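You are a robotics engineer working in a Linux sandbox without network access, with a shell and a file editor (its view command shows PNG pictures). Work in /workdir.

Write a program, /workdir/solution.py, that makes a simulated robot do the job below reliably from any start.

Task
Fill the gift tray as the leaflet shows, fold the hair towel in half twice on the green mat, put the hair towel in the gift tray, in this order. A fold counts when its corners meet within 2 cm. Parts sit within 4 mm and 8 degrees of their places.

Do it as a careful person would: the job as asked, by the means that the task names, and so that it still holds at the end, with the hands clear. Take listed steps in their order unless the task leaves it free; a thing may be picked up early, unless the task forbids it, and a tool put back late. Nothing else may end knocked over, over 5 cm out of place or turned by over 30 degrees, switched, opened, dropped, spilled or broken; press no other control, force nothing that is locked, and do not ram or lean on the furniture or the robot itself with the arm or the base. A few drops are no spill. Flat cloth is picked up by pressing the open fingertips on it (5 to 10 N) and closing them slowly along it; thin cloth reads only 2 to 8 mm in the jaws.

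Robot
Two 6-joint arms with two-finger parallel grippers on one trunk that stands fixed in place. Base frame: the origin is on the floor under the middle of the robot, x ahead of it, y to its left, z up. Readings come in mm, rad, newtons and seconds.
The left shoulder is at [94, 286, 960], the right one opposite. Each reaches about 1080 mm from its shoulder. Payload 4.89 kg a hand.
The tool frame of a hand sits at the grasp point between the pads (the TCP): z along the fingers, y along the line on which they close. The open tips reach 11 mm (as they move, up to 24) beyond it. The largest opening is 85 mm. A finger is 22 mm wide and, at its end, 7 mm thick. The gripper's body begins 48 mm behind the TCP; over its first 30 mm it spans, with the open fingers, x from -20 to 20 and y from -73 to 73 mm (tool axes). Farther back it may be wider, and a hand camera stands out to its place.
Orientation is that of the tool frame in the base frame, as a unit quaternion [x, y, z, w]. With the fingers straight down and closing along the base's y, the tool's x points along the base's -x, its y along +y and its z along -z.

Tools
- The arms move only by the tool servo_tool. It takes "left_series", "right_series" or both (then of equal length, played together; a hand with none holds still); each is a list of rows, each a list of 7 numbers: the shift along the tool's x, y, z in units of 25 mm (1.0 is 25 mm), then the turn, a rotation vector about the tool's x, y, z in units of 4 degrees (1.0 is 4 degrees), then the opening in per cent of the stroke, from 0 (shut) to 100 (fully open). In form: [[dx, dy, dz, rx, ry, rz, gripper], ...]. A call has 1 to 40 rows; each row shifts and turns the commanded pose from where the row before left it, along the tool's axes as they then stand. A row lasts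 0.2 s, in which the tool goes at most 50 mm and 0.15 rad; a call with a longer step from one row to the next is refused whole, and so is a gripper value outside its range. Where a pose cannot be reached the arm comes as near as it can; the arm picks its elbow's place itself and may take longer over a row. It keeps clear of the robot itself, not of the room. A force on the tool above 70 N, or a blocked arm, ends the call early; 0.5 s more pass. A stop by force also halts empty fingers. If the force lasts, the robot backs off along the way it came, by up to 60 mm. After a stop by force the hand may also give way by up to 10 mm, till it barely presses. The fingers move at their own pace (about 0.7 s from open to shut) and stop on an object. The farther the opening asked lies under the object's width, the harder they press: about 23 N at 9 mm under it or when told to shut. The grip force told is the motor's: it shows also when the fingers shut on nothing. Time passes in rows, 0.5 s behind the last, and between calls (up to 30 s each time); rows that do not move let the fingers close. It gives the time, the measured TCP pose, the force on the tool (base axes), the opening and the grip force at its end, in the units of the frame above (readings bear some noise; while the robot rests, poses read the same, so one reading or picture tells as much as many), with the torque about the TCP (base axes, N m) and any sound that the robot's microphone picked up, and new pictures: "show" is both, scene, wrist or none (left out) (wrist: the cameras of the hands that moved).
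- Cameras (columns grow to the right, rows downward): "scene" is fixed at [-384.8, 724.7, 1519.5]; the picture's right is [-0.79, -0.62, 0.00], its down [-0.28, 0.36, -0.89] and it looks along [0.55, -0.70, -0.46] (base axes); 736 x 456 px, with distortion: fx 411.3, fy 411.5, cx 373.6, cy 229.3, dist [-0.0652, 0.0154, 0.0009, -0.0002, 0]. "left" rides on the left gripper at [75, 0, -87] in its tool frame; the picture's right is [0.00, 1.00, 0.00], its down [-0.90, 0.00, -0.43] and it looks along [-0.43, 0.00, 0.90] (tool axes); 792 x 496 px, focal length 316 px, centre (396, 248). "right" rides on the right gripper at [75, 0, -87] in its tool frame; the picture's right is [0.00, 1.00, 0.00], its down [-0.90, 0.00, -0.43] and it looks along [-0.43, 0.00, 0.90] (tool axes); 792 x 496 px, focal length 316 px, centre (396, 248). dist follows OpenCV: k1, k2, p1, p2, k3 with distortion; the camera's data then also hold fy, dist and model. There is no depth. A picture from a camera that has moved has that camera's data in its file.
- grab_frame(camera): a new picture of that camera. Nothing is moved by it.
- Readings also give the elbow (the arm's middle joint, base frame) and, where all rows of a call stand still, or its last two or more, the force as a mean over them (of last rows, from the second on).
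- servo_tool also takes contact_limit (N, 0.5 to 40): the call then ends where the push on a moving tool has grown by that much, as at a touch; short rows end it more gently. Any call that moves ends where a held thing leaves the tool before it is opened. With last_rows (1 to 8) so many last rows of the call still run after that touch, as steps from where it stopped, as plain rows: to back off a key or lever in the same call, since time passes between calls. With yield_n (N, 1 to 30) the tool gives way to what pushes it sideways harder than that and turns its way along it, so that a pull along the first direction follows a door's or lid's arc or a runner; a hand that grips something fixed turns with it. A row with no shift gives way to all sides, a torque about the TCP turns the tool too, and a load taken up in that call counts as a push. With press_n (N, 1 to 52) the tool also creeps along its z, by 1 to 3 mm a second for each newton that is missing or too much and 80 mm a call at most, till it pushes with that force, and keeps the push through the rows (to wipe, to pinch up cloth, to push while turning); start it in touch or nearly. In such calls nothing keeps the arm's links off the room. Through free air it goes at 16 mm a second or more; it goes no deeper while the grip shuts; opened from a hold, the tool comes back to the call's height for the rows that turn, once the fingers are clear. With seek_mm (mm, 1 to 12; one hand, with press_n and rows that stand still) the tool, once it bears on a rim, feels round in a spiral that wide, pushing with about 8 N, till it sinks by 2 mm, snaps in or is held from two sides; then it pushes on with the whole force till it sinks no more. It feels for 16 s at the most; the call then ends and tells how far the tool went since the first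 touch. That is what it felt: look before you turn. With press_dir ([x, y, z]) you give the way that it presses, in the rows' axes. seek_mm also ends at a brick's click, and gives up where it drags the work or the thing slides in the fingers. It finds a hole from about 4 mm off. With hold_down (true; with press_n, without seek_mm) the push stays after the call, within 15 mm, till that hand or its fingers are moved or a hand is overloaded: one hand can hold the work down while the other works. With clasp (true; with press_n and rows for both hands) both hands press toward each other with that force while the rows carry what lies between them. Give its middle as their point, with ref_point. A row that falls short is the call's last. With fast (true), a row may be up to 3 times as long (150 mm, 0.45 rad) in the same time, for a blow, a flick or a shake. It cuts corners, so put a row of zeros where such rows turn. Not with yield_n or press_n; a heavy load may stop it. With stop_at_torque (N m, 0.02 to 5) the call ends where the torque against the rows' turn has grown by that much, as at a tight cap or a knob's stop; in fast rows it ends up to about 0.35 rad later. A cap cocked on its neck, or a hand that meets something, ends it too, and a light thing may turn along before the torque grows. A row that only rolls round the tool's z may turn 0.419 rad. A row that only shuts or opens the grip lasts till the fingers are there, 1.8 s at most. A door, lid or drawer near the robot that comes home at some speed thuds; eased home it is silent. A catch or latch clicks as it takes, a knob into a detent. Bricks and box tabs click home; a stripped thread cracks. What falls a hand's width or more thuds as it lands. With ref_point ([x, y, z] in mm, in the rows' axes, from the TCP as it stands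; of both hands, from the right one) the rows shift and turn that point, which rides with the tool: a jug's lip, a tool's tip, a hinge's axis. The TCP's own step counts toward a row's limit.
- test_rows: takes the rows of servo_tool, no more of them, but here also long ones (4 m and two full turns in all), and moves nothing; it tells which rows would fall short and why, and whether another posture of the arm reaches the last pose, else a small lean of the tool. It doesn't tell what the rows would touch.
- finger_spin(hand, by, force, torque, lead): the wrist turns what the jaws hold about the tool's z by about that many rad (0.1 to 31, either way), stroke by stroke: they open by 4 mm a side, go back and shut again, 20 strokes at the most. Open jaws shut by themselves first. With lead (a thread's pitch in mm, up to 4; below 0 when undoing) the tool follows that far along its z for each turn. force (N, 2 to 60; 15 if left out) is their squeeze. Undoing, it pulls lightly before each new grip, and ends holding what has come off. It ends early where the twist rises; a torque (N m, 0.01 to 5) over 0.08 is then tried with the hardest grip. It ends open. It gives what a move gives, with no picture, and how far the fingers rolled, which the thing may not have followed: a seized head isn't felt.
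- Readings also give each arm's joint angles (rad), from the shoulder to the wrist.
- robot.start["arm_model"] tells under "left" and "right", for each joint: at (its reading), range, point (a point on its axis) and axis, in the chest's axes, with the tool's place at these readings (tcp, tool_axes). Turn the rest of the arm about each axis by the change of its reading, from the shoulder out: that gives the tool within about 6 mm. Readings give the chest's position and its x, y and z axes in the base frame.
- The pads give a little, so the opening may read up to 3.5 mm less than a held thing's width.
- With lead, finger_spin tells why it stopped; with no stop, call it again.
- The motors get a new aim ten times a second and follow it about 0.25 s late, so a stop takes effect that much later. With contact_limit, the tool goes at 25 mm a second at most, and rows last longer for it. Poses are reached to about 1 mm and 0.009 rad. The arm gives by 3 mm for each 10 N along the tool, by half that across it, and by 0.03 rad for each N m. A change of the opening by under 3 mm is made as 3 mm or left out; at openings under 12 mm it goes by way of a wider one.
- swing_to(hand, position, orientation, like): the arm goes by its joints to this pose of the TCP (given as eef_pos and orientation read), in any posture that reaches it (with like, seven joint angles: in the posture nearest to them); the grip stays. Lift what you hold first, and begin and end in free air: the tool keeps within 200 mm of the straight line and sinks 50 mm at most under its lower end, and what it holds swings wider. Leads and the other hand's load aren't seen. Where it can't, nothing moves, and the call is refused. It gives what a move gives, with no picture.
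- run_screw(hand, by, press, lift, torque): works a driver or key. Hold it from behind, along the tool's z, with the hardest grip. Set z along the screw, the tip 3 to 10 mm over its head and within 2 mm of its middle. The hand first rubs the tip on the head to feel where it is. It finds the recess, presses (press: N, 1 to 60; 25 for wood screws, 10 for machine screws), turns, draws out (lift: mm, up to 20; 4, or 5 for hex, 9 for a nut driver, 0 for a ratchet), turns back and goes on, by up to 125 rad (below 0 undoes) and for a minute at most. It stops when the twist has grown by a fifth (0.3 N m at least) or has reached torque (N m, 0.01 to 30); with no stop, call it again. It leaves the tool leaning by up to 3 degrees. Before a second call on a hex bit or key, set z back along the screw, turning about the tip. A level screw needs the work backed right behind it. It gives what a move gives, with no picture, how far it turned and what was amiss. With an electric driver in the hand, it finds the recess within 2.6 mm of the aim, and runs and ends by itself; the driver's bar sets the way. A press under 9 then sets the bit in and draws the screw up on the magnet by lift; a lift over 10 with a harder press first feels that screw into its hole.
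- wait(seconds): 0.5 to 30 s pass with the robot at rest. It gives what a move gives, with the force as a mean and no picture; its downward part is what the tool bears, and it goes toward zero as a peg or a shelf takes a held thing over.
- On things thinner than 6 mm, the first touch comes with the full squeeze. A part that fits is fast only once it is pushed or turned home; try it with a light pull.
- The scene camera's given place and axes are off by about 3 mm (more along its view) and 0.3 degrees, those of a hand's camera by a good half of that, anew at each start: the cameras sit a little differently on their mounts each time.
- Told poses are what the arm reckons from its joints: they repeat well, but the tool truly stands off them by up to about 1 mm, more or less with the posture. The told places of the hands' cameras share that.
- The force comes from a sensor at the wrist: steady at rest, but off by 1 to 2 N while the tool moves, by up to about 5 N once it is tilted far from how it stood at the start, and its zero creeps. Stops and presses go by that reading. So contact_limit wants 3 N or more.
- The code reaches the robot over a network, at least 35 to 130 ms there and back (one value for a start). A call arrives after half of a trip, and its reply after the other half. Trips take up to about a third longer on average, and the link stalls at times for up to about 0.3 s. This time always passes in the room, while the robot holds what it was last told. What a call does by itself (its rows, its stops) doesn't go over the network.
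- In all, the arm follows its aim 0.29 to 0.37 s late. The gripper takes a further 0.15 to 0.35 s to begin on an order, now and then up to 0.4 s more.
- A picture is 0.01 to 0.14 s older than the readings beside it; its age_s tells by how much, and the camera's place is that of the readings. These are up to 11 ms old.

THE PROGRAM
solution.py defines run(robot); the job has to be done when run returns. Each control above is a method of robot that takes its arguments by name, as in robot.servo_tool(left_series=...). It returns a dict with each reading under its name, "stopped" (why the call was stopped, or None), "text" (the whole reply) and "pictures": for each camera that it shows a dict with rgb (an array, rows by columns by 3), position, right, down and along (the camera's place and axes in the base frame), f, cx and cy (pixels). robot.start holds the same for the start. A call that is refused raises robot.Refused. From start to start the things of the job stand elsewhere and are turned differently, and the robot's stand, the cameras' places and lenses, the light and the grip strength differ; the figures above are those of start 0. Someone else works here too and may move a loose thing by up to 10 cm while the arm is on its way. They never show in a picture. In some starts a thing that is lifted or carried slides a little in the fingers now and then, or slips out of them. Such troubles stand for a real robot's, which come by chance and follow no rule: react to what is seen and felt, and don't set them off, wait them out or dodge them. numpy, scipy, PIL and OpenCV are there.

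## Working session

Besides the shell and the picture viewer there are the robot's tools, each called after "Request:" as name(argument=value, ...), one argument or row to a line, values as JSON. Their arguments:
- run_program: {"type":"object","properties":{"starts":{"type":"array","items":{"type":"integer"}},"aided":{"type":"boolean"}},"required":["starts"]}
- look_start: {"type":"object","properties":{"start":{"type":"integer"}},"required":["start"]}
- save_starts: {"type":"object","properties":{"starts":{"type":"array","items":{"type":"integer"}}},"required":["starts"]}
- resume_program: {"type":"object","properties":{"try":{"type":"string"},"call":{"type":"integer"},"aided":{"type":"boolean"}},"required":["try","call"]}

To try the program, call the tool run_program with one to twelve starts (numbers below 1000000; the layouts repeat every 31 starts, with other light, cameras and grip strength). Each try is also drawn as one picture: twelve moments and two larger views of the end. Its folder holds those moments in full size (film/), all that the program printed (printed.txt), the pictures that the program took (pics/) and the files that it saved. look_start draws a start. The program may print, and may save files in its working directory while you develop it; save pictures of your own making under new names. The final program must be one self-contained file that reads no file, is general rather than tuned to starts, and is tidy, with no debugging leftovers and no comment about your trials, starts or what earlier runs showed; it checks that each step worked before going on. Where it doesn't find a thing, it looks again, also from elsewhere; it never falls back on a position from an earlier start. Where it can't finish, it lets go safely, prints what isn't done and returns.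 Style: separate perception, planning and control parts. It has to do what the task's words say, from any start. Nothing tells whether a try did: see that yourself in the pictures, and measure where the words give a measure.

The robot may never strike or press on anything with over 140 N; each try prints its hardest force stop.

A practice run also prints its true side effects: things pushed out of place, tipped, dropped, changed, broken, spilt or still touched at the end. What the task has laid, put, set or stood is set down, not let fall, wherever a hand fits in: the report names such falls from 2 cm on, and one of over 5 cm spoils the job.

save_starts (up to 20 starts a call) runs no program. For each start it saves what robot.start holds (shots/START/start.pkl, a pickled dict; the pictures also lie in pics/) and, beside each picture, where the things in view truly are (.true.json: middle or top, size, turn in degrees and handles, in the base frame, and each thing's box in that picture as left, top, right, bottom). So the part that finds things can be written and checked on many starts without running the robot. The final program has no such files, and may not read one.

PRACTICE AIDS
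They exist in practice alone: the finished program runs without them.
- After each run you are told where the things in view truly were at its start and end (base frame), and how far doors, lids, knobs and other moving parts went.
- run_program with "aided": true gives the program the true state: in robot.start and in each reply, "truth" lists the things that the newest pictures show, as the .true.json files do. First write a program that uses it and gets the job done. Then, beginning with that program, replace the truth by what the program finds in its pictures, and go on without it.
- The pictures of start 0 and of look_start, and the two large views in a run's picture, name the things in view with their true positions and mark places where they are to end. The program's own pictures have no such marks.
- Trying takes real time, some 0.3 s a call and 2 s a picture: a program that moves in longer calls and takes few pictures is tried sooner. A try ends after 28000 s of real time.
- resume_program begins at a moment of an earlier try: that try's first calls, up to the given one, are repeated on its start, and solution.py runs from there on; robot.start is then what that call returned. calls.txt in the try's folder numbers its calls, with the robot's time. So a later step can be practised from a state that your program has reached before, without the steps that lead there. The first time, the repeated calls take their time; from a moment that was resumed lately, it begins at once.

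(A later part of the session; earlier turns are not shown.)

```bash
cd /workdir && ls && ls src dev | head -120 && wc -l src/*
```

```text
__pycache__
bay.pkl
dev
final_058.py
final_v7.py
flat.pkl
fold1.pkl
fold2.pkl
pics
runs
shots
solution.py
src
src_hook
src_v1
src_v2
src_v3
src_v4
src_v5
src_v6
src_v7
start0
view
dev:
b.sh
bv.sh
cfg.py
crop.py
dry.py
dry4.py
e1.py
e10.py
e11.py
e12.py
e13.py
e14.py
e15.py
e16.py
e2.py
e3.py
e4.py
e5.py
e6.py
e7.py
e8.py
e9.py
fake.py
final.py
fitcoll.py
fitcoll2.py
fitcoll3.py
geo.py
heaps.py
last.sh
lib0.py
load.py
mk.sh
mkres.py
mkv.sh
model.py
mont.py
mont2.py
mont3.py
names.py
note.py
p1_base.py
p2_control.py
pics.sh
res.py
sub.py
summ.py
t2.py
t_close.py
t_col.py
t_cor.py
t_cor2.py
t_cor3.py
t_cor4.py
t_dec.py
t_drop.py
t_drop2.py
t_drop3.py
t_edge.py
t_end.py
t_f1.py
t_f2.py
t_fall.py
t_fov.py
t_heap.py
t_held.py
t_hem.py
t_iv.py
t_kin.py
t_layout.py
t_len.py
t_pre.py
t_reach.py
t_ret.py
t_ret2.py
t_ret3.py
t_rim.py
t_rim2.py
t_run.py
t_sliver.py
t_soap.py
t_soap2.py
t_soap3.py
t_soap4.py
t_soap5.py
t_soap6.py
t_soap7.py
t_soap8.py
t_soap9.py
t_sp.py
t_st.py
t_st2.py
t_stow.py
t_stow2.py
t_stow3.py
t_strip.py
t_unhook.py
t_wall.py
truth.py
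x1.py
x10.py
x11.py
x12.py
x2.py
x3.py
x4.py
x4head.py
x5.py
x6.py
x7.py
x8.py
x9.py
x_cloth.py
x_common.py

src:
a_base.py
b_see.py
c_cloth.py
   180 src/a_base.py
   336 src/b_see.py
   187 src/c_cloth.py
   285 src/d_plan.py
   343 src/d_plan2.py
   169 src/e_control.py
   277 src/f_tray.py
   299 src/g_towel.py
    18 src/h_run.py
  2094 total
```

```bash
cd /workdir && cat src/a_base.py && cat src/d_plan.py
```

```text
"""Fill the gift tray, fold the hair towel twice on the mat and lay it in the tray.

The hand cameras find the mat, the tray and the parts. Each part is gripped from above, lowered into its place by
touch and looked at there. The towel is then spread out, folded along its length, folded across and towed over the
tray's wall into the bay. It is looked at after each step, and opened out again where a fold is not true.

The file has five parts: geometry, perception, planning, control and the job itself.
"""

import collections
import contextlib
import itertools
from dataclasses import dataclass

import cv2
import numpy as np
from scipy import ndimage, optimize
from scipy.spatial.transform import Rotation

HANDS = ("left", "right")
SIDE = {"left": 1, "right": -1}
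UP = np.array([0.0, 0.0, 1.0])
DEG = np.pi / 180
BOX = np.array(list(itertools.product((-0.5, 0.5), repeat=3)))

# Sizes of the things and of the gripper, in mm. On the table, u points to the back and v to the left.
TABLE = 740.0
MAT_TOP = TABLE + 2
MAT_SIZE = (336.0, 480.0)
MAT_COLOUR = np.array([76.0, 100.0, 86.5])
TABLE_EDGE, LEAFLET_FOOT, LEAFLET_HEIGHT, WALL = -193.0, 236.0, 268.0, 510.0  # along u, from the mat's middle
TRAY_SIZE = (268.0, 268.0)
TRAY_FLOOR = TABLE + 5
TRAY_RIM = TABLE + 35
WELL_RIM = TABLE + 26
POCKET_RIM = TABLE + 21.5
WELL_RADIUS = 19.9
WELL_ROW = -99.0
POCKET_SIZE = (36.0, 58.0)
DIVIDER = -65.8
BAY = 34.0
BAY_SIZE = (190.0, 258.0)
BOTTLE_RADIUS, BOTTLE_HEIGHT, SHOULDER_HEIGHT, CAP_RADIUS = 16.0, 84.0, 64.0, 11.5
SOAP_SIZE = (28.0, 50.0, 40.0)
TOWEL_WIDTH, TOWEL_LENGTH = 272.0, 415.0
STRIPE = 16.0  # the white stripe's width; it begins at the towel's middle, on the side away from the white hem
STROKE = 85.0
FINGER_TIP = 21.0
CAMERA = np.array([75.0, 0.0, -87.0])


@dataclass(frozen=True)
class Part:
    name: str
    hue: float | None
    seat: float
    width: float = 2 * BOTTLE_RADIUS
    height: float = BOTTLE_HEIGHT
    grip: float = BOTTLE_HEIGHT - 24  # the grasp point's height above its foot
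    slide: float = 27.0  # how far it can slide down in the fingers and still be held
    rim: float = WELL_RIM


# The leaflet's order, with each bottle's hue and each part's place along the tray's front row.
PARTS = (Part("shampoo", hue=120.0, seat=98.0),
         Part("conditioner", hue=285.0, seat=40.0),
         Part("shower gel", hue=208.0, seat=-18.0),
         Part("soap", hue=None, seat=-89.7, width=SOAP_SIZE[0], height=SOAP_SIZE[2], grip=47.0, slide=15.0,
              rim=POCKET_RIM))


class Setback(Exception):
    """A step did not work out and has to be tried again or given up."""


# ================================================================ geometry

def unit(v):
    v = np.asarray(v, float)
    return v / max(np.linalg.norm(v), 1e-9)


def length(v):
    return float(np.linalg.norm(v))


def heading(angle):
    return np.array([np.cos(angle), np.sin(angle)])


def bearing(v):
    return float(np.arctan2(v[1], v[0]))


def leftward(v):
    return np.array([-v[1], v[0]])


def wrap(angle, period=2 * np.pi):
    return (angle + period / 2) % period - period / 2


def at(xy, z):
    """Points on the table, lifted to a height."""
    xy = np.asarray(xy, float)[..., :2]
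    return np.concatenate([xy, np.broadcast_to(z, xy.shape[:-1])[..., None]], axis=-1)


def turn(axis, angle):
    return Rotation.from_rotvec(unit(axis) * angle).as_matrix()


def swing(direction, angle):
    """The turn that swings a downward finger's tip toward a level direction."""
    return turn(np.cross(at(direction, 0.0), UP), angle)


def tool_axes(yaw, tilt=0.0):
    """Fingers down, the camera facing `yaw`; `tilt` swings the fingertips that way too."""
    return swing(heading(yaw), tilt) @ turn(UP, yaw) @ np.diag([-1.0, 1.0, -1.0])


def other_hand(hand):
    return HANDS[1 - HANDS.index(hand)]


@dataclass
class Frame:
    """A place and a direction on the table."""
    o: np.ndarray
    yaw: float

    @property
    def u(self):
        return heading(self.yaw)

    @property
    def v(self):
        return leftward(self.u)

    def point(self, u, v):
        return self.o + np.multiply.outer(u, self.u) + np.multiply.outer(v, self.v)

    def local(self, xy):
        return (np.asarray(xy)[..., :2] - self.o) @ np.array([self.u, self.v]).T

    def moved(self, u, v, angle=0.0):
        return Frame(self.point(u, v), self.yaw + angle)

    def facing(self, direction, period=np.pi):
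        """The same rectangle, with the one of its like directions that is nearest to a given one."""
        return Frame(self.o, bearing(direction) + wrap(self.yaw - bearing(direction), period))

    def holds(self, xy, size):
        return (np.abs(self.local(xy)) < np.array(size) / 2).all(-1)

    def corners(self, size):
        return self.point(np.array([-1, 1, 1, -1]) * size[0] / 2, np.array([-1, -1, 1, 1]) * size[1] / 2)


@dataclass
class Pose:
    p: np.ndarray
    R: np.ndarray

    def shifted(self, by):
        return Pose(self.p + by, self.R)

    def raised(self, z):
        return Pose(at(self.p, z), self.R)

    def toward(self, other, share):
        spin = Rotation.from_matrix(self.R.T @ other.R).as_rotvec()
        return Pose(self.p + share * (other.p - self.p),
                    self.R @ Rotation.from_rotvec(share * spin).as_matrix())

    def angle_to(self, other):
        return float(np.arccos(np.clip((np.trace(self.R.T @ other.R) - 1) / 2, -1, 1)))


# ================================================================ planning

ROW_TIME = 0.2
ROW_TURN = 0.14
SAFE = TABLE + 140


class Arm:
    """Closed-form kinematics of one arm in its elbow-up posture."""

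    def __init__(self, model, chest):
        pts = np.array(model["point"], float) + chest
        axis = np.array(model["axis"], float)
        self.base = pts[0]
        self.limits = np.array(model["range"], float)[[0, 1, 3, 4, 5, 6]]
        self.mirror = -axis[0][2]
        side = axis[1]

        def in_plane(a, b):
            return length((b - a) - ((b - a) @ side) * side)

        self.upper = in_plane(pts[1], pts[3])
        self.fore = in_plane(pts[3], pts[4])
        self.shoulder_offset = (pts[1] - pts[0]) @ side
        self.wrist_offset = (pts[5] - pts[0]) @ side
        self.wrist = (pts[6] - pts[5]) @ axis[5] * self.mirror
        self.hand = (np.array(model["tcp"]) + chest - pts[5]) @ np.array(model["tool_axes"])[2]

    def solve(self, pose):
        """Joint angles and link points for a pose, or None where it is out of reach."""
        z = pose.R[:, 2]
        centre = pose.p - self.hand * z
        radius = length((centre - self.base)[:2])
        if radius < 1.5 * abs(self.wrist_offset):
            return None
        azimuth = bearing(centre - self.base) - np.arcsin(self.wrist_offset / radius)
        ahead = at(heading(azimuth), 0.0)
        side = np.cross(UP, ahead)
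        if abs(z @ side) > 0.95:
            return None
        neck = unit(np.cross(z, side))
        wrist = centre - self.wrist * neck - self.wrist_offset * side
        r, h = (wrist - self.base) @ ahead, wrist[2] - self.base[2]
        bend = (r * r + h * h - self.upper ** 2 - self.fore ** 2) / (2 * self.upper * self.fore)
        if abs(bend) > 1:
            return None
        bend = np.arccos(bend)
        lift = np.arctan2(r, h) - np.arctan2(self.fore * np.sin(bend), self.upper + self.fore * np.cos(bend))
        pitch = np.arctan2(neck[2], neck @ ahead)
        roll = np.arctan2(pose.R[:, 1] @ neck, -pose.R[:, 0] @ neck)
        joints = np.array([-self.mirror * azimuth, lift, bend, lift + bend + pitch,
                           np.arccos(-self.mirror * z @ side), -self.mirror * roll])
        elbow = self.base + self.upper * (np.sin(lift) * ahead + np.cos(lift) * UP)
        return joints, dict(side=side, elbow=elbow, wrist=wrist, neck=neck, centre=centre)


class Room:
    """Tells which poses the arms reach clear of each other and of the leaflets and wall behind the mat."""

    RADII = np.array([42, 42, 42, 42, 42, 38, 25, 25, 12.0])
    GAP = 8.0
    SPARE = 4.0  # mm more that plans keep, so that small errors in carrying them out do no harm

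    def __init__(self, start):
        self.arms = {h: Arm(start["arm_model"][h], np.array(start["chest position"])) for h in HANDS}
        self.mat = self.tray = None
        self.filled = False

    def body(self, hand, pose, spare=0.0):
        """Points along the forearm, wrist, gripper and camera, or None where the pose cannot be taken."""
        arm = self.arms[hand]
        joints, link = arm.solve(pose) or (None, None)
        if link is None or joints[2] < 0.17 + 0.04 * spare:
            return None
        if (np.abs(joints - arm.limits.mean(1)) + 0.05 + 0.01 * spare > np.ptp(arm.limits, axis=1) / 2).any():
            return None
        inward, nape = link["side"] * np.sign(arm.wrist_offset), link["centre"] - 100 * link["neck"]
        z = pose.R[:, 2]
        tool = pose.p + np.array([[0, 0, -140], [0, 0, -70], [0, 30, -50], [0, -30, -50], [30, 0, -100],
                                  [75, 0, -95], [0, 0, -40], [0, 0, 10]]) @ pose.R.T
        ends = np.vstack([link["elbow"], link["wrist"], link["wrist"] - 35 * inward, link["wrist"] + 60 * inward,
                          link["wrist"], nape, nape - 35 * link["neck"], link["centre"],
                          link["centre"] - 35 * z, link["centre"] + 100 * z, tool]).reshape(-1, 2, 1, 3)
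        points = ends[:, 0] + np.linspace(0, 1, 10)[:, None] * (ends[:, 1] - ends[:, 0])
        knuckles = pose.p[2] - 48 * z[2] - np.abs(pose.R[2, :2]) @ [20, 63]
        if tool[5, 2] < TABLE + 50 + spare or knuckles < TABLE + 2 + spare / 2:
            return None
        return None if (self.clearance(points) < self.RADII[:, None] - 4 + spare).any() else points

    def clearance(self, points):
        """How far points are from the leaflets, the wall and the bottles in the tray."""
        if self.mat is None:
            return np.inf
        back, height = self.mat.local(points)[..., 0], points[..., 2] - TABLE
        to_leaflet = np.maximum(0.87 * (LEAFLET_FOOT - back) + 0.49 * height, height - LEAFLET_HEIGHT)
        gaps = [to_leaflet, WALL - back]
        if self.filled:
            beside = np.abs(self.tray.moved(WELL_ROW, PARTS[1].seat).local(points)) - [20, 78]
            gaps.append(np.linalg.norm(np.maximum(at(beside, height - 95), 0), axis=-1))
        return np.min(gaps, axis=0)

    def allows(self, poses, spare=0.0):
        bodies = [self.body(hand, pose, spare) for hand, pose in poses.items()]
        if any(body is None for body in bodies):
            return False
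        if len(bodies) == 1:
            return True
        apart = np.linalg.norm(bodies[0][:, None, :, None] - bodies[1][None, :, None, :], axis=-1).min((2, 3))
        return bool((apart - self.RADII[:, None] - self.RADII).min() > self.GAP + spare)

    def allows_tracks(self, tracks, resting=None, spare=0.0):
        return all(self.allows({**(resting or {}), **dict(zip(tracks, poses))}, spare)
                   for poses in zip(*tracks.values()))

    def allows_legs(self, *legs):
        """Whether hands can go through these sets of waypoints one after the other, with any other hand at rest."""
        ways = {h: [pose for leg in legs for pose in leg[h]] for h in legs[0]}
        resting = {h: self.rest(h) for h in HANDS if h not in ways}
        return (self.allows_tracks(ways, resting, self.SPARE)
                and self.allows_tracks(make_tracks(ways, 240.0), resting, self.SPARE))

    def has_footing(self, grip):
        """Whether half-open fingers at a grip stand on the table off the tray, or within the tray's bay."""
        fingers = grip.p + np.array(list(itertools.product((-12, 12), (-37, 37), (-8, 20)))) @ grip.R.T
        if self.tray.holds(fingers, np.add(TRAY_SIZE, 6)).any():
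            return self.tray.moved(BAY, 0).holds(fingers, np.subtract(BAY_SIZE, 24)).all()
        return self.mat.local(fingers)[:, 0].min() > TABLE_EDGE - 10

    def way(self, hand, start, goal):
        """Waypoints over the table that one hand can follow, turning the long way round if need be; or None."""
        rest = self.rest(hand)
        middle = start.toward(goal, 0.5).p
        turned = [Pose(p, tool_axes(side * np.pi / 2)) for p in (middle, rest.p) for side in (1, -1)]
        for stops in ([], [rest], *([pose] for pose in turned), *itertools.permutations([rest, *turned[2:]], 2)):
            way = overhead_way(start, *stops, goal)
            if self.allows_tracks(make_tracks({hand: way}, 240.0)):
                return way
        return None

    def route(self, starts, goals):
        """Tracks that bring hands to their goals: at once or one after the other; or None."""
        ways = {h: self.way(h, starts[h], goal) for h, goal in goals.items()}
        if None in ways.values():
            return None
        by_turns = [{**ways, h: [starts[h]] * len(ways[other_hand(h)]) + ways[h]} for h in HANDS if len(ways) > 1]
        for option in (ways, *by_turns):
            tracks = make_tracks(option, 240.0)
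            if self.allows_tracks(tracks, starts):
                return tracks
        return None

    def nearest(self, xy, hands=HANDS):
        return sorted(hands, key=lambda h: length(self.arms[h].base[:2] - xy))

    def outward(self, hand, xy):
        """The direction in which an arm reaches for a place."""
        return unit(xy - self.arms[hand].base[:2])

    def rest(self, hand):
        """A pose out of the other hand's way."""
        poses = [Pose(np.array([480.0, SIDE[hand] * y, TABLE + 340]), tool_axes(0.0)) for y in (460, 380, 300, 220)]
        return next((pose for pose in poses if self.allows({hand: pose}, 3 * self.SPARE)), poses[-1])


def make_tracks(ways, speed, eased=False):
    """One pose a row through each hand's waypoints, in step; `eased` starts and stops gently."""
    legs = max(len(way) for way in ways.values()) - 1
    ways = {h: list(way) + [way[-1]] * (legs + 1 - len(way)) for h, way in ways.items()}
    rows = np.array([max(max(length(w[k + 1].p - w[k].p) / (speed * ROW_TIME), w[k].angle_to(w[k + 1]) / ROW_TURN)
                         for w in ways.values()) for k in range(legs)])
    if eased:
        pace = np.convolve(np.ones(max(1, int(np.ceil(rows.sum())))), np.hanning(6)[1:-1])
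        times = np.cumsum(pace) / pace.sum() * rows.sum()
    else:
        rows = np.ceil(rows - 1e-3)
        times = np.arange(max(1, rows.sum())) + 1
    stations = np.interp(times, np.r_[0, np.cumsum(rows + 1e-9)], np.arange(legs + 1))
    stations = [(min(int(s), legs - 1), s) for s in stations]
    return {h: [way[k].toward(way[k + 1], s - k) for k, s in stations] for h, way in ways.items()}


def overhead_way(start, *goals):
    """Up, across above everything that stands on the table, and down."""
    return [start] + [pose.raised(max(pose.p[2], SAFE)) for pose in (start, *goals)] + [goals[-1]]


def viewpoint(target, height, yaw, toward, slant, lead):
    """The pose whose camera sees a point from a height, slanting `toward` it and `lead` off the fingers' line."""
    axes = swing(toward, slant) @ tool_axes(yaw, -lead)
    return Pose(at(target - toward * height * np.tan(slant), TABLE + height) - axes @ CAMERA, axes)


def finger_room(xy, yaw, opening, obstacles):
    """How far the open fingers at a place stay from the other parts."""
    gaps = [25.0]
    for u, v in np.abs(Frame(xy, yaw).local(np.reshape(obstacles, (-1, 2)))):
        gaps.append(np.hypot(max(u - 12, 0), max(v - opening / 2 - 22, 0)) - BOTTLE_RADIUS)
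    return min(gaps)


def low_way(start, goal, bottles, gap):
    """The shortest way with one bend between two places that keeps a gap to the standing bottles, or None."""
    bottles = np.reshape(bottles, (-1, 2))
    gaps = np.minimum(gap, np.linalg.norm(bottles - start, axis=1) - 1)
    bends = (start + goal) / 2 + np.array(list(itertools.product(range(-120, 121, 20), repeat=2)))
    for bend in sorted(bends, key=lambda xy: length(xy - start) ** 2 + length(xy - goal) ** 2):
        points = np.vstack([np.linspace(start, bend, 30), np.linspace(bend, goal, 30)])
        if (np.linalg.norm(points[:, None] - bottles, axis=-1) > gaps).all():
            return [start, bend, goal]
    return None


def wall_distance(tray, points):
    """How far points are from the tray's outer walls and its divider."""
    local = tray.local(points)
    outside = (np.abs(local) - np.array(TRAY_SIZE) / 2 + 2).max(-1)
    across = np.minimum(np.abs(outside), np.maximum(np.abs(local[..., 0] - DIVIDER), outside))
    return np.hypot(across, np.maximum(points[..., 2] - TRAY_RIM, 0)) - 2


def bottle_distance(bottles, points):
    """How far points are from the nearest of the standing bottles."""
    beside = np.linalg.norm(points[..., None, :2] - np.reshape(bottles, (-1, 2)), axis=-1).min(-1, initial=np.inf)
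    above = np.maximum(points[..., 2] - TRAY_FLOOR - BOTTLE_HEIGHT, 0)
    return np.where(above > 0, np.hypot(np.maximum(beside - BOTTLE_RADIUS, 0), above), beside - BOTTLE_RADIUS)


def jaw_room(tray, grip, opening, bottles=()):
    """How far the open fingers at a grip, and the space between them, stay from the tray's walls and the bottles."""
    points = itertools.product((-11, 0, 11), np.linspace(-1, 1, 25) * (opening / 2 + 8), (-20, 0, 18))
    points = grip.p + np.array(list(points)) @ grip.R.T
    return float(min(wall_distance(tray, points).min(), bottle_distance(bottles, points).min()))


def elbow_room(room, hand, pose, bottles):
    """How far a hand stays, but for its fingertips, from the table, the tray's walls and the standing bottles."""
    points = room.body(hand, pose)[:-1]
    gaps = bottle_distance(bottles, points), wall_distance(room.tray, points) + 2, points[..., 2] - TABLE
    return float((np.min(gaps, axis=0) - room.RADII[:-1, None]).min())


def retrieval_grips(room, part, lying, bottles):
    """Grips on a fallen part: the pose, the width it spans, the fingers' room, and how shallow the hold is."""
    for k, width in enumerate(SOAP_SIZE) if part.hue is None else [(1, part.width)]:
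        across = lying.R[:, k]
        aligning = turn(np.cross(across, UP), np.arcsin(across[2]))
        for lean, about in itertools.product(range(-60, 61, 6), (90, -90)) if abs(across[2]) < 0.65 else ():
            axes = turn(across, lean * DEG) @ aligning @ tool_axes(bearing(across) + about * DEG)
            clear, grips = max(finger_depth(axes, 0) - 12, 0), []
            for shallow, aside in itertools.product((0, 7, 13) if part.hue is None else (0,), (0, 4, -4)):
                grip = Pose(lying.p + (clear + shallow) * UP + aside * across, axes)
                grips.append((grip, width, jaw_room(room.tray, grip, width + 16, bottles), shallow))
            yield max(grips, key=lambda grip: min(grip[2], 2))


def plan_retrieval(room, part, lying, bottles):
    """A hand, the width it spans, its grip on a fallen part, and the pose in which it stands that in the bay; or None.

    Where the hand has no room to lean so far, it lays the part down in the bay, top toward the arm, for a second go.
    """
    top, bay, plans = lying.R[:, 2], room.tray.point(BAY, 0), []
    options = itertools.product(retrieval_grips(room, part, lying, bottles), HANDS, (True, False))
    for (grip, width, spare, shallow), hand, stands in options:
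        axes = grip.R
        hinge = np.cross(UP, top) if top[2] > -0.9 else np.cross(UP, axes[:, 2])
        levelling = turn(hinge, np.arcsin(top[2])) if top[2] < 0.9 else np.eye(3)
        righting, height = (lying.R.T, part.height / 2) if stands else (levelling, 20.0)
        lean, final_lean = np.arccos(np.clip([-axes[2, 2], -righting[2] @ axes[:, 2]], -1, 1)) / DEG
        if final_lean > 64 or not room.allows({hand: grip}, room.SPARE):
            continue
        free = min(elbow_room(room, hand, grip, bottles), 3 * spare)
        for spin in range(0, 360, 30) if free > -8 else ():
            move = turn(UP, spin * DEG) @ righting
            down = Pose(at(bay, TRAY_FLOOR + height) + move @ (grip.p - lying.p), move @ axes)
            if room.allows({hand: down}, room.SPARE) and elbow_room(room, hand, down, bottles) > 0:
                detour = 2 * shallow if stands else 24 + 10 * (move @ top)[:2] @ room.outward(hand, bay)
                awkward = (lean + final_lean) / 20 + grip.angle_to(down) + detour - 2 * min(free, 8)
                plans.append((awkward, hand, width, grip, down))
    for _, hand, width, grip, down in sorted(plans, key=lambda plan: plan[0]):
        if room.allows_legs({hand: [grip.raised(SAFE), grip, grip.raised(SAFE), down.raised(SAFE), down]}):
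            note(f' [{hand[0]} lean {np.degrees(np.arccos(-grip.R[2, 2])):.0f}>{np.degrees(np.arccos(-down.R[2, 2])):.0f} free {elbow_room(room, hand, grip, bottles):.0f}]', end='')
            return hand, width, grip, down
    return None
```

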